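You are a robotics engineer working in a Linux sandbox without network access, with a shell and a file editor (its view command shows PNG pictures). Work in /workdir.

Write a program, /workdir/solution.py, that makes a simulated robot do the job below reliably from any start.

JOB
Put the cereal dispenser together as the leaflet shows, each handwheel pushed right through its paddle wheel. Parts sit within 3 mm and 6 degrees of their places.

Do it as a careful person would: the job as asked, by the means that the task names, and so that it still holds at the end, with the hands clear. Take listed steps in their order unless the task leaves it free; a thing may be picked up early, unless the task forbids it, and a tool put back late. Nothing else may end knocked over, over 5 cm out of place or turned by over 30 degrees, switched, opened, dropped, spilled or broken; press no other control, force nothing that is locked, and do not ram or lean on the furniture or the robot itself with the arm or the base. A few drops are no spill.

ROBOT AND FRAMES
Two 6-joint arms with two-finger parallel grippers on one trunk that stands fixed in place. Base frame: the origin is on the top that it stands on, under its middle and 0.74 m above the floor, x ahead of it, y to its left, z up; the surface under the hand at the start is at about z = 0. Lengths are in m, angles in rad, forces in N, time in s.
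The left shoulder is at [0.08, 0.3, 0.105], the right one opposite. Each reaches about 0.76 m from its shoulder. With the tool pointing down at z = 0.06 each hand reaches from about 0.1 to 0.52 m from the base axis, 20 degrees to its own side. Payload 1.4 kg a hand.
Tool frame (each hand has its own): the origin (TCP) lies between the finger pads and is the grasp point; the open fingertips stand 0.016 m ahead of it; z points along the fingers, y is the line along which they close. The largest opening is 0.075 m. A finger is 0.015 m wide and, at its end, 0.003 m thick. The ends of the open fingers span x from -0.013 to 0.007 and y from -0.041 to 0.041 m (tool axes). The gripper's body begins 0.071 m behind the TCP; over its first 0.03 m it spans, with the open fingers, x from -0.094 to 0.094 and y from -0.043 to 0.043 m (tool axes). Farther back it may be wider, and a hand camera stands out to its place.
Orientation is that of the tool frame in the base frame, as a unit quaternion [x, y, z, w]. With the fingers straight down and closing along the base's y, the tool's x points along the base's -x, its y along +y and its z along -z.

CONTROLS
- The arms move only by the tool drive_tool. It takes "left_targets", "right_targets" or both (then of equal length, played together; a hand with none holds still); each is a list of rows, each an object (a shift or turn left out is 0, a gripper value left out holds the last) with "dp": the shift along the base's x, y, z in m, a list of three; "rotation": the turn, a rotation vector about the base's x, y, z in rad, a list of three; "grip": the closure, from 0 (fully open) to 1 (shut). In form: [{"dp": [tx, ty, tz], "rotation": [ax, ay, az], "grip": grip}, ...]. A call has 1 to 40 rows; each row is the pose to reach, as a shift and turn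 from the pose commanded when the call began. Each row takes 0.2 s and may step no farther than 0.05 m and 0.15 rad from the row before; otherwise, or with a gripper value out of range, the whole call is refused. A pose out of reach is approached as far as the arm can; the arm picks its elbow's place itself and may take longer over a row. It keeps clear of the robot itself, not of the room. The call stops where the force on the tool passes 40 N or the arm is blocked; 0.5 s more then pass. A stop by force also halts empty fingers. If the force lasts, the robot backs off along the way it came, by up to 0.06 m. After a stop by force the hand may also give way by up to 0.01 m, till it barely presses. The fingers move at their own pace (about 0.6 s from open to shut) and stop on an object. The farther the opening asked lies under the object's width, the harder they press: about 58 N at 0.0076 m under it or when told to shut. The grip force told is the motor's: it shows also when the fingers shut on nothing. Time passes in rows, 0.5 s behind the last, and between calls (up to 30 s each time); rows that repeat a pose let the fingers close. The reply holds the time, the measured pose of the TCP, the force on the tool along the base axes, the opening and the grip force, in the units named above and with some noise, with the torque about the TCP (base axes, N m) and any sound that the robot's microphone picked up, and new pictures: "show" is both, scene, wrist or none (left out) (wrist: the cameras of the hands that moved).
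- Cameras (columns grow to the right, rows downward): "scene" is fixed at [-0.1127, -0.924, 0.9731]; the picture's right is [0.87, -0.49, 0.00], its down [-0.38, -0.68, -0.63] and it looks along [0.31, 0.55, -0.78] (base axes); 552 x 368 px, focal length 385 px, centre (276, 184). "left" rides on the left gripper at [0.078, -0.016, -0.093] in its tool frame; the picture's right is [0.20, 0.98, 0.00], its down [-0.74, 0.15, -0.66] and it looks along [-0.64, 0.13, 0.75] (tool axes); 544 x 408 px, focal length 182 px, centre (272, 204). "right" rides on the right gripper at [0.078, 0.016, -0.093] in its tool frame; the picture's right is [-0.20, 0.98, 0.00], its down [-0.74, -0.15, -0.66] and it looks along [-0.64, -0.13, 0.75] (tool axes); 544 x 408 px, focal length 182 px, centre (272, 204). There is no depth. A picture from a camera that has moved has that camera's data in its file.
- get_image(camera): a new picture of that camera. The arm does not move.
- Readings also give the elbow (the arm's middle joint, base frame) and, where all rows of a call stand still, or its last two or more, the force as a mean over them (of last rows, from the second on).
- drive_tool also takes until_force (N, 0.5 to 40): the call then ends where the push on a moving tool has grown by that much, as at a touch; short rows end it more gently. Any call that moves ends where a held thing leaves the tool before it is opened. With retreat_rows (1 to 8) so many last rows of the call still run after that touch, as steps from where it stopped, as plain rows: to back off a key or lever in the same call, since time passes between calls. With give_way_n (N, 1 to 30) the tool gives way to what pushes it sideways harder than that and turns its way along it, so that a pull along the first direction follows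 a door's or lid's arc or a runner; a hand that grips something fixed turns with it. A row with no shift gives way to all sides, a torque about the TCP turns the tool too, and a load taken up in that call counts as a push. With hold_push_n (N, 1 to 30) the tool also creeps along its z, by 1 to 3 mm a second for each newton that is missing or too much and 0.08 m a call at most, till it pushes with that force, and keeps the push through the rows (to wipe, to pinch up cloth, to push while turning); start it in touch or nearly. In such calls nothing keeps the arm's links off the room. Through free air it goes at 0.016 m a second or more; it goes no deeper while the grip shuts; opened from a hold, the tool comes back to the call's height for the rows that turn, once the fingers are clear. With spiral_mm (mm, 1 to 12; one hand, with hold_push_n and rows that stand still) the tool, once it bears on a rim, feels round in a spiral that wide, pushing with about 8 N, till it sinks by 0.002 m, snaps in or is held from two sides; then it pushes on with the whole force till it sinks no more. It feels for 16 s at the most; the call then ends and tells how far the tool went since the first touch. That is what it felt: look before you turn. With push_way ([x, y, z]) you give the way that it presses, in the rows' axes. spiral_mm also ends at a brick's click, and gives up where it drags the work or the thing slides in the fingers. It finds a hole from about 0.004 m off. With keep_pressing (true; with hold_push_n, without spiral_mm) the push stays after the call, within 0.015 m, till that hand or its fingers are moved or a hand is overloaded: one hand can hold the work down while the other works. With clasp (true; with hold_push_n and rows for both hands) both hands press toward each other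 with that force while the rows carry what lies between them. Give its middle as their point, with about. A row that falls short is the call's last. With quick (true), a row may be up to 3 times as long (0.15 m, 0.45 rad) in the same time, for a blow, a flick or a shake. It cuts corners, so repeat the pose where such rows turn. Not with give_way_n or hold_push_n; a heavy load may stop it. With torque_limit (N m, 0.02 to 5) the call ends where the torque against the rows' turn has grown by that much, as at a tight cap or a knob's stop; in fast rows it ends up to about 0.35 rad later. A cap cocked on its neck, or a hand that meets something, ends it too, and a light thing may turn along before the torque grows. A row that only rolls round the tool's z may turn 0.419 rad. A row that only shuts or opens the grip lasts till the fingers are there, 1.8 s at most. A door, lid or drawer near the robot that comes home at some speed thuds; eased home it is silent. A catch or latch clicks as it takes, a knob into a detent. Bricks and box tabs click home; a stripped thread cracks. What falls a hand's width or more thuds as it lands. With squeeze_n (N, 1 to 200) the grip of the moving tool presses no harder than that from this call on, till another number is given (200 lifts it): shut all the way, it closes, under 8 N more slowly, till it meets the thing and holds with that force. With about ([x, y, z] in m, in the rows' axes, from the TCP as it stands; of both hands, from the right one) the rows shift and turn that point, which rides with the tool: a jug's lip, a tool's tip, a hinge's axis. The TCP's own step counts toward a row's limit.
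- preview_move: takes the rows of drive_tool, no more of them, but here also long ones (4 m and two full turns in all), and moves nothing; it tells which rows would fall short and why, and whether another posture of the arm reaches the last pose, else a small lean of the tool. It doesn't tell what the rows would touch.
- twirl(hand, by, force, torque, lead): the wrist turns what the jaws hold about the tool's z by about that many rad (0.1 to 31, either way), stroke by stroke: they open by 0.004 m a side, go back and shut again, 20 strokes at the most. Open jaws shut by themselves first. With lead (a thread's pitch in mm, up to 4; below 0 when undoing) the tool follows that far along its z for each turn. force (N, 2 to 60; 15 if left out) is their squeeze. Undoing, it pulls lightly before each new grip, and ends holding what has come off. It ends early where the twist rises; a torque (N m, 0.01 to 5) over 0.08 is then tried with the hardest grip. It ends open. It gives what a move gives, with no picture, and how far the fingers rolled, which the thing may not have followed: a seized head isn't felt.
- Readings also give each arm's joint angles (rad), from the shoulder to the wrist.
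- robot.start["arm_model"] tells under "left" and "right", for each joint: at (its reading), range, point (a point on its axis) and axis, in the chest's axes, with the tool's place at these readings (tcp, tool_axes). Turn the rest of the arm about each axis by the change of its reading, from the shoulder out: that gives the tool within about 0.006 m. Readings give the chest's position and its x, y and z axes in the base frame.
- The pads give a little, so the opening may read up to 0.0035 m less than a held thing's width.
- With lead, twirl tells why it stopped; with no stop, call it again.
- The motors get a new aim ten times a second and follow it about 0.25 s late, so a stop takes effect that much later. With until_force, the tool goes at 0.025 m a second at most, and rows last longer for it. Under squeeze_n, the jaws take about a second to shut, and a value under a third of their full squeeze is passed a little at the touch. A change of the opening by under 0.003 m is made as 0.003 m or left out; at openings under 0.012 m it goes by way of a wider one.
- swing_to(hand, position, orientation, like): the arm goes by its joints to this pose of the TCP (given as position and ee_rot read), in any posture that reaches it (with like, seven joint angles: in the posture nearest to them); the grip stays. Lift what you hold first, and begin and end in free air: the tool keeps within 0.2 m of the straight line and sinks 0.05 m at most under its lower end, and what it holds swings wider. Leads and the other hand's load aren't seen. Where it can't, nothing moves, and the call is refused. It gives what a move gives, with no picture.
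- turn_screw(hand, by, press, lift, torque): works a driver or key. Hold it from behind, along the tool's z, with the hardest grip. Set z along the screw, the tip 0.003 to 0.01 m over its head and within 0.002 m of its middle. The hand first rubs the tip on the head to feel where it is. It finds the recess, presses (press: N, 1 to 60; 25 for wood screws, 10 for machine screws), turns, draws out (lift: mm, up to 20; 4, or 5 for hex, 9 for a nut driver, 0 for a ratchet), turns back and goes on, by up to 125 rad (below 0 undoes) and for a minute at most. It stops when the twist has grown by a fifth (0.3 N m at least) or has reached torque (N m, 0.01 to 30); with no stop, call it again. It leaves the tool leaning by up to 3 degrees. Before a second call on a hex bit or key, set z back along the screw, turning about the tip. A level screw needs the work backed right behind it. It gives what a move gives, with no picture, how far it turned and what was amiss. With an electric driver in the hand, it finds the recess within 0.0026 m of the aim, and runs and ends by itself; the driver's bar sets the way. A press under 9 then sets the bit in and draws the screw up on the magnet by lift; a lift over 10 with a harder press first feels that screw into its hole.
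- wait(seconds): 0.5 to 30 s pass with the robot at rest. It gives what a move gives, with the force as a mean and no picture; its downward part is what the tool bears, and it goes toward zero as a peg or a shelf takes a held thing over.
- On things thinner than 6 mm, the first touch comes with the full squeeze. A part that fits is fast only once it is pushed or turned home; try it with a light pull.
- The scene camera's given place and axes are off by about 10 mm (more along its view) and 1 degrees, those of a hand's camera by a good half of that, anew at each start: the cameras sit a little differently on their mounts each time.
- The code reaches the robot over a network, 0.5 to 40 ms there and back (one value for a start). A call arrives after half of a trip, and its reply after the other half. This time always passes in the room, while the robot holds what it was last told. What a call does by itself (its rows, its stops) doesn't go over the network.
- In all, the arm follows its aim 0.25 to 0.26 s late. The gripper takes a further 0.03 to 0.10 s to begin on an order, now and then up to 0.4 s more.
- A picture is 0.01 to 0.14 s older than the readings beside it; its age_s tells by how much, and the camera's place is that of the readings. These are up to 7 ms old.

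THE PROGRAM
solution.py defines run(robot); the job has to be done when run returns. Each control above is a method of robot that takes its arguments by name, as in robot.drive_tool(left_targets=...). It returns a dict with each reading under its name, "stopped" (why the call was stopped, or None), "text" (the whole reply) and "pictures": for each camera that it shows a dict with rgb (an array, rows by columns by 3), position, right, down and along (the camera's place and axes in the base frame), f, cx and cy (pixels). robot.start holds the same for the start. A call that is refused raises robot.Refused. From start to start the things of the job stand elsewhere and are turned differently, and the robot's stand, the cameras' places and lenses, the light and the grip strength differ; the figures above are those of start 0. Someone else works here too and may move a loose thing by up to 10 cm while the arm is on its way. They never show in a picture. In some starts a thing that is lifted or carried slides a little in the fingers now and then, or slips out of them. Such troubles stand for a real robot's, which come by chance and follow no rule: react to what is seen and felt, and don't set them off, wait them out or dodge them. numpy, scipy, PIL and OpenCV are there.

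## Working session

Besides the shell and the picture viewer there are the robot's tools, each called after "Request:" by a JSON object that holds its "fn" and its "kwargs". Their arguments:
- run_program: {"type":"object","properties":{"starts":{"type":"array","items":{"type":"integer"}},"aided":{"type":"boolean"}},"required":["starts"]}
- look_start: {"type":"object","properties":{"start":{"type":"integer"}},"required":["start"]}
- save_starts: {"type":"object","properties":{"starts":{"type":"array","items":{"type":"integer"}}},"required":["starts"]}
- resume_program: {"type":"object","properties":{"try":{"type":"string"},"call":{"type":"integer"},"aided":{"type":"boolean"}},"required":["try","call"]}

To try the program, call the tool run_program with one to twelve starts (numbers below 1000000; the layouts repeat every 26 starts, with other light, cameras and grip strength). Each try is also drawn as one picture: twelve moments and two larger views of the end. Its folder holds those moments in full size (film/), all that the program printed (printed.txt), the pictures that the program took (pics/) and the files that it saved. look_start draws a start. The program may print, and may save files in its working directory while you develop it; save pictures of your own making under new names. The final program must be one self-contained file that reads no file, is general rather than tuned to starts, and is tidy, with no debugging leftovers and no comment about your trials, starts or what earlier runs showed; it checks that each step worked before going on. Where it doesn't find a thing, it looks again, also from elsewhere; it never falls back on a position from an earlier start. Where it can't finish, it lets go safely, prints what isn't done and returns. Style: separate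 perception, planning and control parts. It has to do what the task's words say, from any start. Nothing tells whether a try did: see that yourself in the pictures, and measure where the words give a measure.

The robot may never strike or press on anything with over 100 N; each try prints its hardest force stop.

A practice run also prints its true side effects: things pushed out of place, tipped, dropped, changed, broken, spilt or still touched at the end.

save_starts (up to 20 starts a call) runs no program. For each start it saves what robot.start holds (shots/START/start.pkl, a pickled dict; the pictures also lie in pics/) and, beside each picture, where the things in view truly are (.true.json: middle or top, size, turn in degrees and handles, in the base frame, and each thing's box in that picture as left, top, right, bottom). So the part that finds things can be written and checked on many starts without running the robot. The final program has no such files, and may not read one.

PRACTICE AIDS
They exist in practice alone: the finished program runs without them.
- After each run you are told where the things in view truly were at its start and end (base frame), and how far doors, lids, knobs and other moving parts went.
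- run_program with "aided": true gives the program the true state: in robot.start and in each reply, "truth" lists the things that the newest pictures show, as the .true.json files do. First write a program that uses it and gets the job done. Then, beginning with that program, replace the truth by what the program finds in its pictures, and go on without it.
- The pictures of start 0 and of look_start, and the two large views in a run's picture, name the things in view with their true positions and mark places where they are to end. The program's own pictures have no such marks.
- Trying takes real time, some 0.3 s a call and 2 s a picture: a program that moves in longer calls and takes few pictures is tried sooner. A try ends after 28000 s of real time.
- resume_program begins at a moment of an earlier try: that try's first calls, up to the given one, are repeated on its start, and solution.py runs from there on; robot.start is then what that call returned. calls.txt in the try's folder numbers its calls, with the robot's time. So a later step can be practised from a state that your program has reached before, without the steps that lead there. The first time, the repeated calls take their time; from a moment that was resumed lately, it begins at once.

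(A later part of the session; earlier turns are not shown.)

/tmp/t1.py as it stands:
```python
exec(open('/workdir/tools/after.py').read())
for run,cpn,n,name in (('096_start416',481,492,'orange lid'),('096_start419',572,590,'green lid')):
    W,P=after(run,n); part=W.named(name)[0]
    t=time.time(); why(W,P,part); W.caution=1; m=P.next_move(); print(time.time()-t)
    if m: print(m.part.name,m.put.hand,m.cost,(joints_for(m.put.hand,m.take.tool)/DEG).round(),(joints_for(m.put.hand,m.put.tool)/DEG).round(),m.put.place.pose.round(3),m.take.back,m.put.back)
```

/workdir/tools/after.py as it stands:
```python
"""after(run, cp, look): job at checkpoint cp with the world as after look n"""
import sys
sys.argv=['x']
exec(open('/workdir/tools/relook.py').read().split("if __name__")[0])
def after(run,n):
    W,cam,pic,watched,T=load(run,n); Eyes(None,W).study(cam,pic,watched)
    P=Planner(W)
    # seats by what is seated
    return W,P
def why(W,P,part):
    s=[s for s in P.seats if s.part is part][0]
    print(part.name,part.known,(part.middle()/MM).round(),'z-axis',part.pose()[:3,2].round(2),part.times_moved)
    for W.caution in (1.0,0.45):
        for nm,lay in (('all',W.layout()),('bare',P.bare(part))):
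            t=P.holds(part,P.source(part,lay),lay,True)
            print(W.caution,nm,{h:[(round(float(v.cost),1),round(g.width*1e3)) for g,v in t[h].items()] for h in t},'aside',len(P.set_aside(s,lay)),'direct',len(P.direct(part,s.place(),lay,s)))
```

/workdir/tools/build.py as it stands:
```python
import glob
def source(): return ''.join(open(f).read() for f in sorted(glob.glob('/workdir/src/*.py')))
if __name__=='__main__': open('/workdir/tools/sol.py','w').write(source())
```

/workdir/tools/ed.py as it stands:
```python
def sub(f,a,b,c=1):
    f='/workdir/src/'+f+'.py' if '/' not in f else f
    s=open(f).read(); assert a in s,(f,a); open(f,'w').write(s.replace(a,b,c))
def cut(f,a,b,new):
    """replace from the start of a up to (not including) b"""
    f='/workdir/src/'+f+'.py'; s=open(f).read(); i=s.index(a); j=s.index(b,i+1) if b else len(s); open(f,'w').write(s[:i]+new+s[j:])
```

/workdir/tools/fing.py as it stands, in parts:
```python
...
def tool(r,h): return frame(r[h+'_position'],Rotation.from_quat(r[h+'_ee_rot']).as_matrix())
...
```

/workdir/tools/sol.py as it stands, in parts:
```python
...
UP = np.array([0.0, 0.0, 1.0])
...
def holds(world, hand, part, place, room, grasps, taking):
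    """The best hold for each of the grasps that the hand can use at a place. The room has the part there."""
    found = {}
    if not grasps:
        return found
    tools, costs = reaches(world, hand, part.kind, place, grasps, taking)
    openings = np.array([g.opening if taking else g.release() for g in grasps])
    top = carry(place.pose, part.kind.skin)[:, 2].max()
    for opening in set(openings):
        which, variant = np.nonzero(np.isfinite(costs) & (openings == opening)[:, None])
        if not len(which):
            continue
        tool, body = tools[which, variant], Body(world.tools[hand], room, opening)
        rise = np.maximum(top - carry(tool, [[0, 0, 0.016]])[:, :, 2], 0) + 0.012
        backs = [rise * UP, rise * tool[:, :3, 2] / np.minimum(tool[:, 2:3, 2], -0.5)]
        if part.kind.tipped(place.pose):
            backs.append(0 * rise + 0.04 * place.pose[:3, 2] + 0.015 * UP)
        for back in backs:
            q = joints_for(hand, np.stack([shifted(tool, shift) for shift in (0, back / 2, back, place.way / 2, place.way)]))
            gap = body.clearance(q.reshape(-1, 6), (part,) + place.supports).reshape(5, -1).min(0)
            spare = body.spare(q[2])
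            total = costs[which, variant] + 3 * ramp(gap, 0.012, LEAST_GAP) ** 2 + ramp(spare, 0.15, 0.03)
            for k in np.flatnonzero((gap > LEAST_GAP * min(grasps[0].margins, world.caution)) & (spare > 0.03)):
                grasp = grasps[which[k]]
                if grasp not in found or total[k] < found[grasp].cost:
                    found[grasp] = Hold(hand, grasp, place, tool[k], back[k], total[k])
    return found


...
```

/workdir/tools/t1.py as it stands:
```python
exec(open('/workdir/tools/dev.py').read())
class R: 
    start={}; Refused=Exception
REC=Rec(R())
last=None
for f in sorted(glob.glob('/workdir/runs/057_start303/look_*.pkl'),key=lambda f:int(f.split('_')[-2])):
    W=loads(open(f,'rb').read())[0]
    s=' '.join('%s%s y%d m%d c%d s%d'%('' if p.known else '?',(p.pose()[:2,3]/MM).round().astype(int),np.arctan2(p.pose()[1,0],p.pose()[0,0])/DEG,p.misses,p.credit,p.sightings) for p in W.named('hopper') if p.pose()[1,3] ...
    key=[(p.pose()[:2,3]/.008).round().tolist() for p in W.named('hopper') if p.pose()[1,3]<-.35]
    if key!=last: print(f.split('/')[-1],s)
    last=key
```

```bash
cd /workdir; export OMP_NUM_THREADS=1 OPENBLAS_NUM_THREADS=1; cat > /tmp/e.py <<'P'
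exec(open('/workdir/tools/ed.py').read())
sub('k_plan','''        backs = [rise * UP, rise * tool[:, :3, 2] / np.minimum(tool[:, 2:3, 2], -0.5)]
''','''        lengthwise, hooked = rise * tool[:, :3, 2] / np.minimum(tool[:, 2:3, 2], -0.5), np.abs(tool[:, 2:3, 1]) > 0.5
        backs = [np.where(hooked, lengthwise, rise * UP), lengthwise]
''')
P
python3 /tmp/e.py; python3 tools/build.py; python3 /tmp/t1.py | head -12; tools/rs 096_start416 481 12
```

```text
orange lid True [409. 108.  16.] z-axis [-0. -0. -1.] 0
1.0 all {'right': [], 'left': []} aside 0 direct 0
1.0 bare {'right': [], 'left': []} aside 0 direct 0
0.45 all {'right': [(10.0, 11), (8.6, 11), (9.2, 11)], 'left': [(10.9, 11), (8.4, 11), (9.8, 11)]} aside 187 direct 0
0.45 bare {'right': [(10.0, 11), (8.6, 11), (9.2, 11)], 'left': [(10.9, 11), (8.4, 11), (9.8, 11)]} aside 187 direct 0
13.754391193389893
orange lid right 16.757826728567785 [ 68.  34. 118. -31. 127. -71.] [ 41. -30. 148.  23.  93.  68.] [[-0.92 -0.22  0.31  0.26]
 [ 0.38 -0.53  0.76 -0.08]
 [ 0.    0.82  0.57  0.04]
 [ 0.    0.    0.    1.  ]] [-0.03 -0.02  0.02] [-0.02 -0.01  0.03]
green lid True [ 455. -300.   16.] z-axis [-0.02 -0.01 -1.  ] 0
1.0 all {'right': [], 'left': []} aside 0 direct 0
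```

Request:
{"fn": "resume_program", "kwargs": {"try": "096_start416", "call": 481, "aided": true}}

```text
start 416: the program ran to its end; ended at 1328 s after 131 calls; force stops 0; side effects: none; picture: runs/099_start416/film.png
truly, at the start (base frame, m): dispenser stand middle [0.274, -0.309, 0.065], turned -90.0 degrees; crumb tray middle [0.34, -0.752, 0.01], turned 3.0 degrees; dispenser bridge middle [0.278, 0.175, 0.006], turned -12.0 degrees; dispenser chute middle [0.095, -0.132, 0.033], turned -93.0 degrees; paddle wheel middle [0.121, -0.037, 0.019], turned -99.0 degrees; orange handwheel middle [0.217, 0.062, 0.017], turned -90.0 degrees; cereal hopper middle [0.371, -0.089, 0.065], turned -103.0 degrees; orange hopper lid middle [0.34, 0.041, 0.016], turned -88.0 degrees; dispenser chute middle [0.136, -0.48, 0.033], turned -67.0 degrees; paddle wheel middle [0.18, -0.593, 0.019], turned -53.0 degrees; green handwheel middle [0.217, -0.662, 0.017], turned -90.0 degrees; cereal hopper middle [0.436, -0.412, 0.065], turned -97.0 degrees; green hopper lid middle [0.396, -0.609, 0.016], turned -84.0 degrees; dispenser leaflet middle [0.581, 0.105, 0.133], turned -86.0 degrees; card deck middle [0.585, 0.62, 0.01], turned -83.0 degrees
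truly, at the end (base frame, m): dispenser stand middle [0.296, -0.34, 0.065], turned -92.0 degrees; crumb tray middle [0.297, -0.34, 0.026], turned 88.0 degrees; dispenser bridge middle [0.296, -0.34, 0.116], turned -92.0 degrees; dispenser chute middle [0.298, -0.28, 0.139], turned 89.0 degrees; paddle wheel middle [0.297, -0.28, 0.157], turned 89.0 degrees; orange handwheel middle [0.287, -0.28, 0.157], turned -92.0 degrees; cereal hopper middle [0.298, -0.279, 0.231], turned -91.0 degrees; orange hopper lid middle [0.298, -0.28, 0.305], turned -1.0 degrees; dispenser chute middle [0.295, -0.399, 0.139], turned -92.0 degrees; paddle wheel middle [0.295, -0.4, 0.157], turned 89.0 degrees; green handwheel middle [0.284, -0.4, 0.157], turned -92.0 degrees; cereal hopper middle [0.295, -0.399, 0.231], turned -91.0 degrees; green hopper lid middle [0.295, -0.4, 0.305], turned -91.0 degrees
The dispenser is put together.
```

```bash
cd /workdir; tools/sm 099; grep -v "misfit\|CHECKPOINT" runs/099_start416/log.txt | head -60 | cut -c1-200
```

```text
== 099_start416 612  1328 
 ol>R olR glR FIN
  END tr1.0/1.11 br0.0 ch0.1 ch1.5 pawh1.1 pawh1.1 orha1.0 grha0.5 ho1.0 ho1.5 orli0.1 grli1.1
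The dispenser is put together.
483  1023 FOUND orange lid right [410. 107.  16.] T [-450.5   91.3   16. ] yaw 99 tilt 180 z [0.0, 0.032] bel [ 1.  4. -0.] st [0.296, -0.34]
483  1023  look right  !pawh 0.00/0 +orli 0.60/177 !pawh 0.00/0
483  1023   verify ch False 0.34
485  1026  look right  !pawh 0.00/0 ch 0.49/41 !pawh 0.00/0
485  1026   verify ch False 0.18
487  1032  look right  ch 0.55/69 !pawh 0.00/0 !pawh 0.00/0
487  1032   verify ho False 0.34
490  1042  look left  !pawh 0.00/0 !pawh 0.00/0 ho 0.51/237
492  1045  look left  !pawh 0.00/0 !pawh 0.00/0 ho 0.45/173
492  1045   verify ho False 0.22
495  1054  look right  ho 0.38/312 !pawh 0.00/0
498  1064  look left  !pawh 0.00/0 ho 0.50/92 !pawh 0.00/0
498  1064 MOVE orange lid right 16.8 [ 0.26 -0.08] [ 67.  33. 118. -32. 126. -71.] [ 40. -31. 147.  23.  93.  68.] plan 9s
502  1086  look right  orli 0.53/181
504  1090  look right  orli 0.47/183
505  1096   glide err [-1.5  2.3  2.8] [0.3 0.2 0.1] F [0.4, -2.1, 0.6]
506  1099   glide err [ 0.2 -0.8  1.3] [ 0.   0.1 -0.1] F [0.6, 1.7, -0.9]
507  1100   grip 0 -> 11.8
508  1103   glide err [-1.1 -1.2 -6.3] [-0.7  0.5  0.2] F [0.4, 0.0, -1.8]
509  1103  look right  orli 0.41/189
511  1108  look scene  !pawh 0.00/0 !pawh 0.00/0
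512  1108  look right  orli 0.47/190
514  1115  look right  !pawh 0.00/0 orli 0.52/191 !pawh 0.00/0
515  1118   glide err [-0.4  0.2  1.4] [-0.2  0.1 -0.1] F [-0.3, 0.8, 0.5]
517  1120   grip 24 -> 24.0
518  1123   glide err [0.8 4.4 3.6] [ 0.4 -0.4  0.2] F [-0.1, -0.4, -0.4]
519  1123  look right  !pawh 0.00/0 orli 0.62/217 !pawh 0.00/0
519  1123   DONE orange lid  T [-274.6  -45.6   16. ] yaw 154 tilt 0 z [0.0, 0.032] bel [-1.  1. -1.] st [0.296, -0.34]
519  1123 MOVE orange lid right 3.0 seat [ 50. -18. 154.  -8.  92.   2.] [ 19. -25.  86.  73. 116.  24.] plan 1s
521  1130  look right  orli 0.49/323
522  1133   glide err [0.4 0.4 1. ] [0.  0.3 0.2] F [-0.5, 0.7, -0.5]
523  1134   grip 0 -> 22.8
524  1137   glide err [-0.4 -0.4 -1.5] [-0.   0.3  0.1] F [-0.8, 0.4, -2.8]
525  1137  look right  orli 0.50/275
527  1141  look scene  !pawh 0.00/0 !pawh 0.00/0
528  1141  look right  !st 0.00/0 orli 0.49/273
530  1145  look right  !st 0.00/0 orli 0.53/273 !pawh 0.00/0
532  1150   glide err [-0.6  0.7 -0.3] [-0.1  0.2  0. ] F [0.3, 0.1, 1.0]
533  1153   glide err [ 0.7  1.8 -0.2] [0.1 0.  0.1] F [-0.2, -0.9, -1.5]
534  1155   glide err [0.1 1.1 0.7] [ 0.1 -0.1  0.1] F [0.5, -0.7, 1.0]
535  1158   glide err [-0.8 -1.2  1.1] [ 0.1  0.  -0.2] F [-0.6, 1.2, -1.6]
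536  1160   glide err [-0.3 -0.7  0.6] [-0.1 -0.   0.1] F [-0.2, -1.8, -2.6]
537  1160  look right  !pawh 0.00/0 orli 0.53/273 !pawh 0.00/0
538  1163   glide err [ 0.  -0.3 -2.2] [-0.1  0.2 -0.2] F [-0.5, 1.3, 0.1]
539  1163  look right  !pawh 0.00/0 orli 0.53/273 !pawh 0.00/0
540  1166   glide err [ 0.8  0.5 -0.7] [-0.2  0.1  0.1] F [0.6, -1.7, -1.5]
541  1166  look right  !pawh 0.00/0 orli 0.48/218 !pawh 0.00/0
542  1169   glide err [-0.3 -1.7  3.4] [ 0.1 -1.  -0.3] F [-2.1, 0.0, -3.8]
543  1169  look right  !pawh 0.00/0 orli 0.44/218 !pawh 0.00/0
544  1172   glide err [ 0.4 -0.1  1. ] [-0.  -0.5 -0.1] F [0.0, 1.0, -1.7]
546  1173   grip 35 -> 34.8
547  1176   glide err [3.1 0.8 3.2] [ 0.4 -1.2 -0.3] F [-1.1, 0.3, -0.1]
548  1176  look right  orli 0.55/280 !pawh 0.00/0
548  1176   verify orli True 0.34
550  1179  look right  !pawh 0.00/0 orli 0.58/300 !pawh 0.00/0
550  1179   DONE orange lid [ 0.8 -0.7 -0.4 -0.  -0.  -0.2] T [-60.   -0.1 305. ] yaw 91 tilt 0 z [0.289, 0.321] bel [-0. -0. -1.] st [0.296, -0.34]
550  1179 MOVE green lid right 2.4 seat [-52.  20. 113.   5.  58. -31.] [-26. -26.  88.  67.  82.  -7.] plan 0s
552  1186  look right  grli 0.60/202
554  1190  look right  grli 0.44/321
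555  1195   glide err [ 0.9  1.6 -0. ] [ 0.1 -0.1  0.1] F [0.0, 1.1, 0.0]
```

View /workdir/runs/099_start416/film.png

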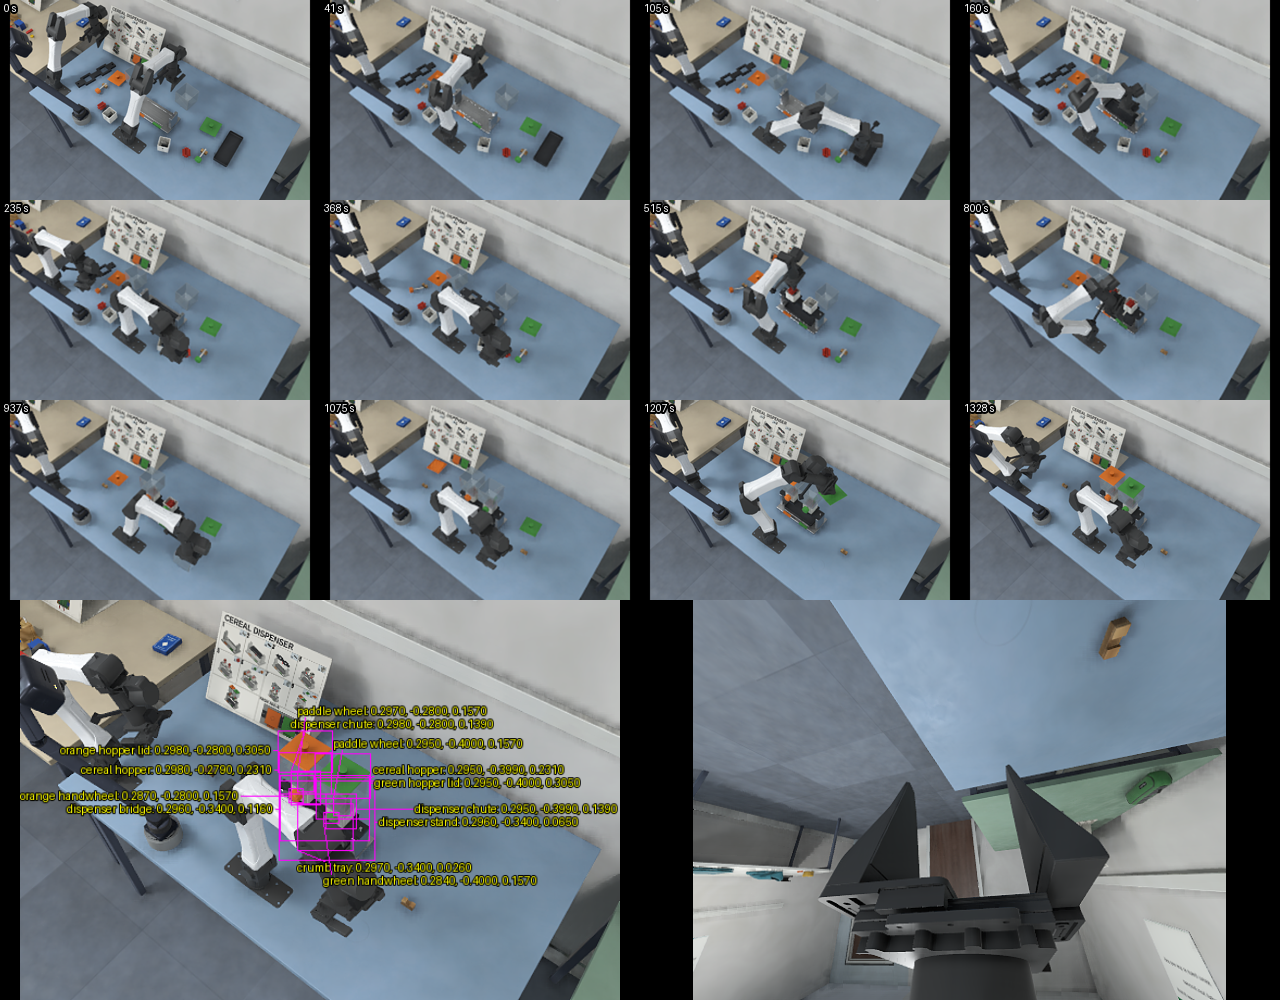

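```bash
cd /workdir; python3 tools/build.py; cp tools/devsol.py solution.py; cat tools/devsol.py; cp -r src old/src099; rm -rf runs/0[0-5]*/pics runs/0[0-5]*/look_*; df -h /workdir | tail -1
```

```text
exec(open('/workdir/tools/dev.py').read())
def run(robot): dev_run(robot)
/dev/vda        252G   23G   60G  28% /
```

Request:
{"fn": "run_program", "kwargs": {"starts": [437,438,439,440,441,442,443,444,445,447,448,449], "aided": true}}

```text
start 437: the program ran to its end; ended at 1291 s after 568 calls; force stops 0; side effects: none; picture: runs/100_start437/film.png
truly, at the start (base frame, m): dispenser stand middle [0.237, -0.205, 0.065], turned -85.0 degrees; crumb tray middle [0.152, -0.697, 0.01], turned 16.0 degrees; dispenser bridge middle [0.328, 0.289, 0.006], turned -21.0 degrees; dispenser chute middle [0.152, -0.001, 0.033], turned -117.0 degrees; paddle wheel middle [0.103, 0.086, 0.019], turned -107.0 degrees; orange handwheel middle [0.217, 0.162, 0.017], turned -90.0 degrees; cereal hopper middle [0.392, 0.004, 0.065], turned -59.0 degrees; orange hopper lid middle [0.33, 0.14, 0.016], turned -91.0 degrees; dispenser chute middle [0.137, -0.418, 0.033], turned -72.0 degrees; paddle wheel middle [0.156, -0.499, 0.019], turned -107.0 degrees; green handwheel middle [0.217, -0.562, 0.017], turned -90.0 degrees; cereal hopper middle [0.447, -0.335, 0.065], turned -99.0 degrees; green hopper lid middle [0.367, -0.503, 0.016], turned -69.0 degrees; dispenser leaflet middle [0.598, 0.132, 0.133], turned -88.0 degrees
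truly, at the end (base frame, m): dispenser stand middle [0.291, -0.195, 0.065], turned -75.0 degrees; crumb tray middle [0.29, -0.194, 0.026], turned -75.0 degrees; dispenser bridge middle [0.292, -0.194, 0.116], turned 105.0 degrees; dispenser chute middle [0.276, -0.136, 0.139], turned 105.0 degrees; paddle wheel middle [0.276, -0.136, 0.157], turned 106.0 degrees; orange handwheel middle [0.266, -0.139, 0.157], turned -79.0 degrees; cereal hopper middle [0.276, -0.136, 0.231], turned -75.0 degrees; orange hopper lid middle [0.277, -0.137, 0.305], turned -75.0 degrees; dispenser chute middle [0.307, -0.252, 0.139], turned -75.0 degrees; paddle wheel middle [0.306, -0.252, 0.157], turned -75.0 degrees; green handwheel middle [0.296, -0.255, 0.157], turned -75.0 degrees; cereal hopper middle [0.307, -0.252, 0.231], turned -165.0 degrees; green hopper lid middle [0.307, -0.251, 0.305], turned 15.0 degrees
The dispenser is put together.

start 438: the program ran to its end; ended at 1198 s after 546 calls; force stops 0; side effects: none; picture: runs/100_start438/film.png
truly, at the start (base frame, m): dispenser stand middle [0.2, -0.194, 0.065], turned -87.0 degrees; crumb tray middle [0.306, -0.685, 0.01], turned 0.0 degrees; dispenser bridge middle [0.281, 0.297, 0.006], turned 9.0 degrees; dispenser chute middle [0.249, 0.008, 0.033], turned -82.0 degrees; paddle wheel middle [0.26, 0.092, 0.019], turned -81.0 degrees; orange handwheel middle [0.217, 0.162, 0.017], turned -90.0 degrees; cereal hopper middle [0.352, -0.11, 0.065], turned -70.0 degrees; orange hopper lid middle [0.385, 0.144, 0.016], turned -88.0 degrees; dispenser chute middle [0.148, -0.394, 0.033], turned -87.0 degrees; paddle wheel middle [0.252, -0.432, 0.019], turned -123.0 degrees; green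 handwheel middle [0.217, -0.562, 0.017], turned -90.0 degrees; cereal hopper middle [0.384, -0.383, 0.065], turned -88.0 degrees; green hopper lid middle [0.426, -0.532, 0.016], turned -73.0 degrees; dispenser leaflet middle [0.588, 0.135, 0.133], turned -85.0 degrees
truly, at the end (base frame, m): dispenser stand middle [0.272, -0.127, 0.065], turned -84.0 degrees; crumb tray middle [0.271, -0.128, 0.026], turned 96.0 degrees; dispenser bridge middle [0.272, -0.127, 0.116], turned -84.0 degrees; dispenser chute middle [0.266, -0.068, 0.139], turned 97.0 degrees; paddle wheel middle [0.266, -0.068, 0.157], turned -83.0 degrees; orange handwheel middle [0.255, -0.069, 0.157], turned 102.0 degrees; cereal hopper middle [0.267, -0.068, 0.231], turned -83.0 degrees; orange hopper lid middle [0.267, -0.069, 0.305], turned -173.0 degrees; dispenser chute middle [0.279, -0.187, 0.139], turned -82.0 degrees; green handwheel middle [0.268, -0.189, 0.157], turned -84.0 degrees; cereal hopper middle [0.279, -0.187, 0.231], turned -82.0 degrees; green hopper lid middle [0.279, -0.187, 0.305], turned 8.0 degrees
The dispenser is put together.

start 439: the program ran to its end; ended at 1419 s after 641 calls; force stops 0; side effects: none; picture: runs/100_start439/film.png
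truly, at the start (base frame, m): dispenser stand middle [0.205, -0.201, 0.065], turned -84.0 degrees; crumb tray middle [0.374, -0.677, 0.01], turned 12.0 degrees; dispenser bridge middle [0.28, 0.289, 0.006], turned -10.0 degrees; dispenser chute middle [0.236, 0.001, 0.033], turned -78.0 degrees; paddle wheel middle [0.149, -0.006, 0.019], turned -72.0 degrees; orange handwheel middle [0.217, 0.162, 0.017], turned -90.0 degrees; cereal hopper middle [0.369, -0.091, 0.065], turned -86.0 degrees; orange hopper lid middle [0.386, 0.044, 0.016], turned -117.0 degrees; dispenser chute middle [0.159, -0.402, 0.033], turned -91.0 degrees; paddle wheel middle [0.22, -0.494, 0.019], turned -113.0 degrees; green handwheel middle [0.217, -0.562, 0.017], turned -90.0 degrees; cereal hopper middle [0.371, -0.298, 0.065], turned -102.0 degrees; green hopper lid middle [0.352, -0.45, 0.016], turned -93.0 degrees; dispenser leaflet middle [0.583, 0.108, 0.133], turned -88.0 degrees
truly, at the end (base frame, m): dispenser stand middle [0.299, -0.205, 0.065], turned -83.0 degrees; crumb tray middle [0.299, -0.206, 0.026], turned 97.0 degrees; dispenser bridge middle [0.3, -0.204, 0.116], turned 97.0 degrees; dispenser chute middle [0.292, -0.145, 0.139], turned -83.0 degrees; paddle wheel middle [0.292, -0.144, 0.157], turned -83.0 degrees; orange handwheel middle [0.282, -0.146, 0.157], turned 98.0 degrees; cereal hopper middle [0.292, -0.145, 0.231], turned -83.0 degrees; orange hopper lid middle [0.291, -0.145, 0.305], turned -83.0 degrees; dispenser chute middle [0.307, -0.264, 0.139], turned -81.0 degrees; paddle wheel middle [0.308, -0.263, 0.157], turned -81.0 degrees; green handwheel middle [0.297, -0.265, 0.157], turned -83.0 degrees; cereal hopper middle [0.307, -0.264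, 0.231], turned -81.0 degrees; green hopper lid middle [0.306, -0.263, 0.305], turned -81.0 degrees
The dispenser is put together.

start 440: the program ran to its end; ended at 1104 s after 510 calls; force stops 0; side effects: none; picture: runs/100_start440/film.png
truly, at the start (base frame, m): dispenser stand middle [0.28, -0.201, 0.065], turned -84.0 degrees; crumb tray middle [0.181, -0.677, 0.01], turned -19.0 degrees; dispenser bridge middle [0.313, 0.282, 0.006], turned -5.0 degrees; dispenser chute middle [0.149, -0.043, 0.033], turned -86.0 degrees; paddle wheel middle [0.204, 0.096, 0.019], turned -75.0 degrees; orange handwheel middle [0.217, 0.162, 0.017], turned -90.0 degrees; cereal hopper middle [0.323, 0.011, 0.065], turned -92.0 degrees; orange hopper lid middle [0.37, 0.163, 0.016], turned -96.0 degrees; dispenser chute middle [0.146, -0.433, 0.033], turned -113.0 degrees; paddle wheel middle [0.23, -0.407, 0.019], turned -91.0 degrees; green handwheel middle [0.217, -0.562, 0.017], turned -90.0 degrees; cereal hopper middle [0.345, -0.415, 0.065], turned -83.0 degrees; green hopper lid middle [0.403, -0.547, 0.016], turned -94.0 degrees; dispenser leaflet middle [0.581, 0.11, 0.133], turned -87.0 degrees
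truly, at the end (base frame, m): dispenser stand middle [0.28, -0.201, 0.065], turned -84.0 degrees; crumb tray middle [0.279, -0.201, 0.026], turned 96.0 degrees; dispenser bridge middle [0.281, -0.2, 0.116], turned 96.0 degrees; dispenser chute middle [0.275, -0.14, 0.139], turned -84.0 degrees; paddle wheel middle [0.274, -0.141, 0.157], turned -84.0 degrees; orange handwheel middle [0.264, -0.142, 0.157], turned -85.0 degrees; cereal hopper middle [0.275, -0.14, 0.231], turned -174.0 degrees; orange hopper lid middle [0.275, -0.14, 0.305], turned -84.0 degrees; dispenser chute middle [0.286, -0.26, 0.139], turned -84.0 degrees; paddle wheel middle [0.286, -0.26, 0.157], turned -84.0 degrees; green handwheel middle [0.276, -0.261, 0.157], turned -85.0 degrees; cereal hopper middle [0.286, -0.26, 0.231], turned -84.0 degrees; green hopper lid middle [0.286, -0.26, 0.305], turned -84.0 degrees
The dispenser is put together.

start 441: the program ran to its end; ended at 985 s after 444 calls; force stops 0; side effects: none; picture: runs/100_start441/film.png
truly, at the start (base frame, m): dispenser stand middle [0.278, -0.298, 0.065], turned -80.0 degrees; crumb tray middle [0.226, -0.789, 0.01], turned 25.0 degrees; dispenser bridge middle [0.313, 0.207, 0.006], turned -10.0 degrees; dispenser chute middle [0.193, -0.093, 0.033], turned -123.0 degrees; paddle wheel middle [0.201, -0.001, 0.019], turned -100.0 degrees; orange handwheel middle [0.217, 0.062, 0.017], turned -90.0 degrees; cereal hopper middle [0.359, -0.078, 0.065], turned -99.0 degrees; orange hopper lid middle [0.353, 0.071, 0.016], turned -95.0 degrees; dispenser chute middle [0.146, -0.367, 0.033], turned -87.0 degrees; paddle wheel middle [0.13, -0.58, 0.019], turned -54.0 degrees; green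 handwheel middle [0.217, -0.662, 0.017], turned -90.0 degrees; cereal hopper middle [0.319, -0.521, 0.065], turned -96.0 degrees; green hopper lid middle [0.417, -0.656, 0.016], turned -115.0 degrees; dispenser leaflet middle [0.613, 0.073, 0.133], turned -90.0 degrees; card deck middle [0.585, 0.62, 0.01], turned -83.0 degrees
truly, at the end (base frame, m): dispenser stand middle [0.365, -0.324, 0.065], turned -81.0 degrees; crumb tray middle [0.364, -0.324, 0.026], turned -81.0 degrees; dispenser bridge middle [0.366, -0.324, 0.116], turned -81.0 degrees; dispenser chute middle [0.357, -0.265, 0.139], turned -82.0 degrees; paddle wheel middle [0.357, -0.266, 0.157], turned -82.0 degrees; orange handwheel middle [0.346, -0.267, 0.157], turned -87.0 degrees; cereal hopper middle [0.356, -0.266, 0.231], turned -172.0 degrees; orange hopper lid middle [0.356, -0.265, 0.305], turned -172.0 degrees; dispenser chute middle [0.375, -0.384, 0.139], turned -81.0 degrees; paddle wheel middle [0.375, -0.384, 0.157], turned 99.0 degrees; green handwheel middle [0.364, -0.386, 0.157], turned -82.0 degrees; cereal hopper middle [0.374, -0.383, 0.231], turned -81.0 degrees; green hopper lid middle [0.375, -0.384, 0.305], turned -81.0 degrees
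The dispenser is put together.

start 442: the program ran to its end; ended at 1094 s after 509 calls; force stops 0; side effects: none; picture: runs/100_start442/film.png
truly, at the start (base frame, m): dispenser stand middle [0.274, -0.309, 0.065], turned -90.0 degrees; crumb tray middle [0.34, -0.752, 0.01], turned 3.0 degrees; dispenser bridge middle [0.278, 0.175, 0.006], turned -12.0 degrees; dispenser chute middle [0.095, -0.132, 0.033], turned -93.0 degrees; paddle wheel middle [0.121, -0.037, 0.019], turned -99.0 degrees; orange handwheel middle [0.217, 0.062, 0.017], turned -90.0 degrees; cereal hopper middle [0.371, -0.089, 0.065], turned -103.0 degrees; orange hopper lid middle [0.34, 0.041, 0.016], turned -88.0 degrees; dispenser chute middle [0.136, -0.48, 0.033], turned -67.0 degrees; paddle wheel middle [0.18, -0.593, 0.019], turned -53.0 degrees; green handwheel middle [0.217, -0.662, 0.017], turned -90.0 degrees; cereal hopper middle [0.436, -0.412, 0.065], turned -97.0 degrees; green hopper lid middle [0.396, -0.609, 0.016], turned -84.0 degrees; dispenser leaflet middle [0.581, 0.105, 0.133], turned -86.0 degrees; card deck middle [0.585, 0.62, 0.01], turned -83.0 degrees
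truly, at the end (base frame, m): dispenser stand middle [0.3, -0.222, 0.065], turned -90.0 degrees; crumb tray middle [0.299, -0.223, 0.026], turned 90.0 degrees; dispenser bridge middle [0.301, -0.222, 0.116], turned 90.0 degrees; dispenser chute middle [0.301, -0.161, 0.139], turned 90.0 degrees; paddle wheel middle [0.301, -0.161, 0.157], turned 90.0 degrees; orange handwheel middle [0.29, -0.161, 0.157], turned 96.0 degrees; cereal hopper middle [0.301, -0.161, 0.231], turned 179.0 degrees; orange hopper lid middle [0.302, -0.161, 0.305], turned -91.0 degrees; dispenser chute middle [0.301, -0.282, 0.139], turned -89.0 degrees; paddle wheel middle [0.301, -0.282, 0.157], turned 91.0 degrees; green handwheel middle [0.29, -0.282, 0.157], turned -89.0 degrees; cereal hopper middle [0.301, -0.282, 0.231], turned -89.0 degrees; green hopper lid middle [0.302, -0.281, 0.305], turned 1.0 degrees
The dispenser is put together.

start 443: the program ran to its end; ended at 1516 s after 706 calls; force stops 0; side effects: none; picture: runs/100_start443/film.png
truly, at the start (base frame, m): dispenser stand middle [0.255, -0.199, 0.065], turned -81.0 degrees; crumb tray middle [0.265, -0.661, 0.01], turned -3.0 degrees; dispenser bridge middle [0.281, 0.29, 0.006], turned -19.0 degrees; dispenser chute middle [0.133, 0.01, 0.033], turned -100.0 degrees; paddle wheel middle [0.296, 0.053, 0.019], turned -99.0 degrees; orange handwheel middle [0.217, 0.162, 0.017], turned -90.0 degrees; cereal hopper middle [0.394, 0.025, 0.065], turned -87.0 degrees; orange hopper lid middle [0.33, 0.142, 0.016], turned -90.0 degrees; dispenser chute middle [0.166, -0.41, 0.033], turned -77.0 degrees; paddle wheel middle [0.135, -0.484, 0.019], turned -95.0 degrees; green handwheel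 middle [0.217, -0.562, 0.017], turned -90.0 degrees; cereal hopper middle [0.431, -0.319, 0.065], turned -114.0 degrees; green hopper lid middle [0.403, -0.465, 0.016], turned -101.0 degrees; dispenser leaflet middle [0.584, 0.126, 0.133], turned -93.0 degrees
truly, at the end (base frame, m): dispenser stand middle [0.274, -0.128, 0.065], turned -82.0 degrees; crumb tray middle [0.273, -0.129, 0.026], turned 98.0 degrees; dispenser bridge middle [0.274, -0.129, 0.116], turned -82.0 degrees; dispenser chute middle [0.266, -0.07, 0.139], turned -82.0 degrees; paddle wheel middle [0.266, -0.07, 0.157], turned 98.0 degrees; orange handwheel middle [0.252, -0.072, 0.157], turned -82.0 degrees; cereal hopper middle [0.251, -0.067, 0.223], turned 99.0 degrees; orange hopper lid middle [0.186, 0.199, 0.025], turned -61.0 degrees; dispenser chute middle [0.282, -0.189, 0.139], turned -82.0 degrees; green handwheel middle [0.271, -0.19, 0.157], turned -83.0 degrees; cereal hopper middle [0.282, -0.19, 0.231], turned -172.0 degrees; green hopper lid middle [0.283, -0.189, 0.305], turned -82.0 degrees
Not done, or not in its place: hopper, orange lid.

start 444: the program ran to its end; ended at 1446 s after 642 calls; force stops 1, the hardest at 40 N; side effects: none; picture: runs/100_start444/film.png
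truly, at the start (base frame, m): dispenser stand middle [0.222, -0.207, 0.065], turned -90.0 degrees; crumb tray middle [0.249, -0.678, 0.01], turned 18.0 degrees; dispenser bridge middle [0.322, 0.276, 0.006], turned 7.0 degrees; dispenser chute middle [0.099, -0.047, 0.033], turned -71.0 degrees; paddle wheel middle [0.268, 0.072, 0.019], turned -74.0 degrees; orange handwheel middle [0.217, 0.162, 0.017], turned -90.0 degrees; cereal hopper middle [0.362, -0.082, 0.065], turned -74.0 degrees; orange hopper lid middle [0.37, 0.087, 0.016], turned -91.0 degrees; dispenser chute middle [0.179, -0.405, 0.033], turned -105.0 degrees; paddle wheel middle [0.139, -0.49, 0.019], turned -68.0 degrees; green handwheel middle [0.217, -0.562, 0.017], turned -90.0 degrees; cereal hopper middle [0.382, -0.385, 0.065], turned -123.0 degrees; green hopper lid middle [0.33, -0.542, 0.016], turned -90.0 degrees; dispenser leaflet middle [0.596, 0.16, 0.133], turned -92.0 degrees
truly, at the end (base frame, m): dispenser stand middle [0.261, -0.122, 0.065], turned -81.0 degrees; crumb tray middle [0.261, -0.123, 0.026], turned -81.0 degrees; dispenser bridge middle [0.262, -0.122, 0.116], turned -80.0 degrees; dispenser chute middle [0.252, -0.063, 0.139], turned -79.0 degrees; paddle wheel middle [0.252, -0.064, 0.157], turned 101.0 degrees; orange handwheel middle [0.24, -0.066, 0.157], turned -84.0 degrees; cereal hopper middle [0.252, -0.064, 0.231], turned -79.0 degrees; orange hopper lid middle [0.253, -0.064, 0.305], turned -79.0 degrees; dispenser chute middle [0.272, -0.182, 0.139], turned -79.0 degrees; paddle wheel middle [0.272, -0.181, 0.157], turned -78.0 degrees; green handwheel middle [0.261, -0.184, 0.157], turned -79.0 degrees; cereal hopper middle [0.271, -0.182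, 0.231], turned -78.0 degrees; green hopper lid middle [0.271, -0.182, 0.305], turned -78.0 degrees
The dispenser is put together.

start 445: the program ran to its end; ended at 1206 s after 540 calls; force stops 1, the hardest at 40 N; side effects: none; picture: runs/100_start445/film.png
truly, at the start (base frame, m): dispenser stand middle [0.245, -0.199, 0.065], turned -84.0 degrees; crumb tray middle [0.213, -0.707, 0.01], turned -16.0 degrees; dispenser bridge middle [0.293, 0.285, 0.006], turned -1.0 degrees; dispenser chute middle [0.171, 0.019, 0.033], turned -92.0 degrees; paddle wheel middle [0.118, 0.1, 0.019], turned -106.0 degrees; orange handwheel middle [0.217, 0.162, 0.017], turned -90.0 degrees; cereal hopper middle [0.421, -0.112, 0.065], turned -66.0 degrees; orange hopper lid middle [0.382, 0.129, 0.016], turned -81.0 degrees; dispenser chute middle [0.265, -0.412, 0.033], turned -84.0 degrees; paddle wheel middle [0.13, -0.415, 0.019], turned -66.0 degrees; green handwheel middle [0.217, -0.562, 0.017], turned -90.0 degrees; cereal hopper middle [0.399, -0.417, 0.065], turned -70.0 degrees; green hopper lid middle [0.357, -0.573, 0.016], turned -92.0 degrees; dispenser leaflet middle [0.571, 0.184, 0.133], turned -91.0 degrees
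truly, at the end (base frame, m): dispenser stand middle [0.279, -0.161, 0.065], turned -82.0 degrees; crumb tray middle [0.278, -0.162, 0.026], turned 98.0 degrees; dispenser bridge middle [0.279, -0.161, 0.116], turned 98.0 degrees; dispenser chute middle [0.271, -0.101, 0.139], turned -83.0 degrees; paddle wheel middle [0.271, -0.101, 0.157], turned 97.0 degrees; orange handwheel middle [0.26, -0.102, 0.157], turned 114.0 degrees; cereal hopper middle [0.271, -0.101, 0.231], turned -84.0 degrees; orange hopper lid middle [0.271, -0.101, 0.305], turned -84.0 degrees; dispenser chute middle [0.288, -0.22, 0.139], turned -82.0 degrees; paddle wheel middle [0.287, -0.22, 0.157], turned -82.0 degrees; green handwheel middle [0.277, -0.221, 0.157], turned -83.0 degrees; cereal hopper middle [0.289, -0.22, 0.231], turned -82.0 degrees; green hopper lid middle [0.289, -0.219, 0.305], turned 8.0 degrees
The dispenser is put together.

start 447: the program ran to its end; ended at 1132 s after 545 calls; force stops 0; side effects: none; picture: runs/100_start447/film.png
truly, at the start (base frame, m): dispenser stand middle [0.236, -0.309, 0.065], turned -87.0 degrees; crumb tray middle [0.203, -0.764, 0.01], turned 6.0 degrees; dispenser bridge middle [0.209, 0.175, 0.006], turned 1.0 degrees; dispenser chute middle [0.119, -0.108, 0.033], turned -125.0 degrees; orange handwheel middle [0.217, 0.062, 0.017], turned -90.0 degrees; cereal hopper middle [0.371, -0.084, 0.065], turned -76.0 degrees; orange hopper lid middle [0.377, 0.045, 0.016], turned -96.0 degrees; dispenser chute middle [0.101, -0.439, 0.033], turned -98.0 degrees; paddle wheel middle [0.183, -0.498, 0.019], turned -114.0 degrees; green handwheel middle [0.217, -0.662, 0.017], turned -90.0 degrees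; cereal hopper middle [0.458, -0.467, 0.065], turned -66.0 degrees; green hopper lid middle [0.344, -0.624, 0.016], turned -104.0 degrees; dispenser leaflet middle [0.591, 0.028, 0.133], turned -85.0 degrees; card deck middle [0.585, 0.62, 0.01], turned -83.0 degrees
truly, at the end (base frame, m): dispenser stand middle [0.325, -0.34, 0.065], turned -83.0 degrees; crumb tray middle [0.324, -0.341, 0.026], turned -83.0 degrees; dispenser bridge middle [0.326, -0.34, 0.116], turned -83.0 degrees; dispenser chute middle [0.318, -0.281, 0.139], turned 97.0 degrees; paddle wheel middle [0.318, -0.281, 0.157], turned -83.0 degrees; orange handwheel middle [0.307, -0.283, 0.157], turned -82.0 degrees; cereal hopper middle [0.318, -0.281, 0.231], turned -83.0 degrees; orange hopper lid middle [0.318, -0.281, 0.305], turned -173.0 degrees; dispenser chute middle [0.333, -0.399, 0.139], turned -81.0 degrees; green handwheel middle [0.323, -0.401, 0.157], turned -82.0 degrees; cereal hopper middle [0.334, -0.4, 0.231], turned 9.0 degrees; green hopper lid middle [0.335, -0.4, 0.305], turned -81.0 degrees
The dispenser is put together.

start 448: the program ran to its end; ended at 1594 s after 731 calls; force stops 0; side effects: none; picture: runs/100_start448/film.png
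truly, at the start (base frame, m): dispenser stand middle [0.269, -0.302, 0.065], turned -99.0 degrees; crumb tray middle [0.278, -0.786, 0.01], turned -23.0 degrees; dispenser bridge middle [0.252, 0.188, 0.006], turned -10.0 degrees; dispenser chute middle [0.155, -0.1, 0.033], turned -77.0 degrees; paddle wheel middle [0.147, -0.007, 0.019], turned -87.0 degrees; orange handwheel middle [0.217, 0.062, 0.017], turned -90.0 degrees; cereal hopper middle [0.321, -0.075, 0.065], turned -87.0 degrees; orange hopper lid middle [0.349, 0.054, 0.016], turned -95.0 degrees; dispenser chute middle [0.147, -0.534, 0.033], turned -90.0 degrees; paddle wheel middle [0.117, -0.611, 0.019], turned -75.0 degrees; green handwheel middle [0.217, -0.662, 0.017], turned -90.0 degrees; cereal hopper middle [0.426, -0.489, 0.065], turned -85.0 degrees; green hopper lid middle [0.352, -0.635, 0.016], turned -80.0 degrees; dispenser leaflet middle [0.602, -0.021, 0.133], turned -89.0 degrees; card deck middle [0.585, 0.62, 0.01], turned -83.0 degrees
truly, at the end (base frame, m): dispenser stand middle [0.309, -0.241, 0.065], turned -97.0 degrees; crumb tray middle [0.308, -0.242, 0.026], turned 83.0 degrees; dispenser bridge middle [0.309, -0.241, 0.116], turned 83.0 degrees; dispenser chute middle [0.317, -0.181, 0.139], turned -96.0 degrees; paddle wheel middle [0.317, -0.182, 0.157], turned -96.0 degrees; orange handwheel middle [0.306, -0.18, 0.157], turned -102.0 degrees; cereal hopper middle [0.317, -0.181, 0.231], turned -97.0 degrees; orange hopper lid middle [0.317, -0.181, 0.305], turned -97.0 degrees; dispenser chute middle [0.301, -0.301, 0.139], turned -97.0 degrees; paddle wheel middle [0.3, -0.301, 0.157], turned 83.0 degrees; green handwheel middle [0.29, -0.3, 0.157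], turned -96.0 degrees; cereal hopper middle [0.301, -0.301, 0.231], turned -98.0 degrees; green hopper lid middle [0.301, -0.301, 0.305], turned -8.0 degrees
The dispenser is put together.

start 449: the program ran to its end; ended at 1249 s after 566 calls; force stops 0; side effects: none; picture: runs/100_start449/film.png
truly, at the start (base frame, m): dispenser stand middle [0.191, -0.196, 0.065], turned -91.0 degrees; crumb tray middle [0.187, -0.698, 0.01], turned 2.0 degrees; dispenser bridge middle [0.268, 0.281, 0.006], turned 11.0 degrees; dispenser chute middle [0.189, 0.002, 0.033], turned -92.0 degrees; paddle wheel middle [0.219, 0.085, 0.019], turned -77.0 degrees; orange handwheel middle [0.217, 0.162, 0.017], turned -90.0 degrees; cereal hopper middle [0.387, -0.031, 0.065], turned -76.0 degrees; orange hopper lid middle [0.345, 0.121, 0.016], turned -116.0 degrees; paddle wheel middle [0.332, -0.417, 0.019], turned -79.0 degrees; green handwheel middle [0.217, -0.562, 0.017], turned -90.0 degrees; cereal hopper middle [0.325, -0.318, 0.065], turned -94.0 degrees; green hopper lid middle [0.442, -0.537, 0.016], turned -83.0 degrees; dispenser leaflet middle [0.582, 0.134, 0.133], turned -94.0 degrees
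truly, at the end (base frame, m): dispenser stand middle [0.297, -0.189, 0.065], turned -92.0 degrees; crumb tray middle [0.296, -0.19, 0.026], turned 88.0 degrees; dispenser bridge middle [0.297, -0.19, 0.116], turned 88.0 degrees; dispenser chute middle [0.299, -0.13, 0.139], turned -90.0 degrees; paddle wheel middle [0.3, -0.129, 0.157], turned -90.0 degrees; orange handwheel middle [0.288, -0.129, 0.157], turned 92.0 degrees; cereal hopper middle [0.299, -0.13, 0.231], turned -89.0 degrees; orange hopper lid middle [0.298, -0.13, 0.305], turned -89.0 degrees; dispenser chute middle [0.296, -0.25, 0.139], turned -92.0 degrees; paddle wheel middle [0.296, -0.25, 0.157], turned -92.0 degrees; green handwheel middle [0.285, -0.25, 0.157], turned -92.0 degrees; cereal hopper middle [0.297, -0.249, 0.231], turned -2.0 degrees; green hopper lid middle [0.297, -0.249, 0.305], turned -2.0 degrees
The dispenser is put together.
```

```bash
cd /workdir; tools/sm 100 | cut -c1-200
```

```text
== 100_start437 568  1290 
 st>R trR ch>R br>L brR chR chR pwR 
  !262 the paddle wheel is not where it was
  pwR pwR ohL ghR hoR hoR olR glR FIN
  END tr1.4 br1.4 ch1.2 ch1.1 pawh1.2 pawh1.1 orha0.8 grha0.9 ho1.2 ho1.1 orli1.6 grli2.1
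The dispenser is put together.
== 100_start438 546  1198 
 ch>L ho>R st>R gh>R trR brL chL 
  !185 the chute has moved
  chR chR 
  !224 the chute cannot be put there as it is held
  ch>R chR pwR pwR ohL ghL hoR hoR olL glR FIN
  END tr1.4 br0.0 ch0.7 ch0.8 pawh0.7 pawh1.4 orha0.8 grha1.2 ho1.4 ho0.8 orli2.1 grli0.8
The dispenser is put together.
== 100_start439 641  1419 
 ho>R ho>R st>R trR br>L brR chR chR pw>R pwR pwR gh>R ohL ghR hoR 
  !430 the hopper has moved
  !464 the hopper does not sit right
  hoR hoR olR glR FIN
  END tr1.0 br1.4 ch0.6 ch0.9 pawh1.5 pawh2.3 orha0.8 grha1.1 ho0.6 ho0.9 orli0.8 grli1.6
The dispenser is put together.
== 100_start440 510  1104 
 trR ch>R br>L brR chR chR pwR ho>R pwR ohL 
  !280 the orange handwheel does not go in
  ohL ghR hoR hoR olR glR FIN
  END tr1.0 br1.4 ch1.8 ch0.7 pawh0.4 pawh0.7 orha0.6 grha0.7 ho1.8 ho0.7 orli1.8 grli0.7
The dispenser is put together.
== 100_start441 444   985 
 st>R 
  !21 the stand has moved
  trR br>L brR chR chR pwR pwR ohL ghR hoR hoR olR glR FIN
  END tr1.0 br1.0 ch1.4 ch0.9 pawh1.9 pawh0.9 orha0.8 grha1.2 ho1.3 ho0.4 orli0.4 grli0.9
The dispenser is put together.
== 100_start442 509  1094 
 ho>R st>R trR br>L brR chR chR pwR pwR ohL ghR hoR hoR olR glR FIN
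  END tr1.4 br1.0 ch1.4 ch1.0 pawh1.4 pawh1.0 orha1.0 grha0.2 ho1.4 ho1.0 orli2.2 grli2.2
The dispenser is put together.
== 100_start443 706  1515 
 st>R trR brL chL chR pw>R pwR pwR ohL ghR hoL hoR olR 
  !452 the orange lid does not sit right x3
  olR glR 
  !606 the hopper does not sit right
  !702 the hands find no way to put the hopper in
  END tr1.4 br1.0 ch1.5 ch1.6 pawh1.5 pawh118.5 orha4.1 grha1.7 ho122.5/9.00 ho2.6 orli395.4/6.71 grli1.7
Not done, or not in its place: hopper, orange lid.
== 100_start444 642  1445 
 ho>R st>R oh>L trR 
  !92 the right arm stopped in row 19 (right hand): the force on the tool passed its limit at 40 N (the re
  trR brL 
  !158 the bridge is not where it was
  brL chR ch>R chR pw>L pwR pwR ohL ghR hoR hoR olL 
  !554 it does not show how the orange lid sits in the fingers
  olL glR FIN
  END tr1.0 br1.0 ch0.4 ch1.8 pawh1.3 pawh1.6 orha2.3 grha1.3 ho1.3 ho0.9 orli1.9 grli0.9
The dispenser is put together.
== 100_start445 540  1205 
 st>R trR ol>R br>L brR 
  !140 the right arm stopped in row 7 (right hand): the force on the tool passed its limit at 40 N (the rea
  brR chL chR pwR pwR ohL ghR ho>L hoR hoR olR glR FIN
  END tr1.4 br0.0 ch0.6 ch0.8 pawh0.6 pawh0.6 orha1.2 grha0.9 ho0.6 ho1.7 orli0.6 grli2.2
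The dispenser is put together.
== 100_start447 545  1132 
 ho>R st>R st>R st>R trR br>L brR chR chR pwR pwR ohR ho>R ghR hoR hoR olR glR FIN
  END tr1.4 br1.0 ch0.6 ch0.9 pawh0.6 pawh0.9 orha1.4 grha0.9 ho0.6 ho1.7 orli0.6 grli2.7
The dispenser is put together.
== 100_start448 731  1594 
 ho>R st>R trR br>L brR chR chR 
  !198 the right arm stopped in row 13 (right hand): the held thing left the tool; the commanded pose is no
  !268 the chute does not go in x2
  ch>R ch>R chR pw>R pwR pwR ohL gh>R ghR hoR hoR olR glR FIN
  END tr1.4 br0.0 ch0.8 ch0.8 pawh0.9 pawh1.7 orha0.3 grha1.7 ho0.8 ho0.8 orli0.8 grli0.8
The dispenser is put together.
== 100_start449 566  1249 
 ho>R ho>R st>R trR ch>R br>L brR chR chR pwR pwR ohL gh>R ghR hoR hoR olR glR FIN
  END tr1.4 br1.0 ch1.0 ch1.5 pawh0.9 pawh1.5 orha1.0 grha1.4 ho1.0 ho2.1 orli1.5 grli2.1
The dispenser is put together.
```

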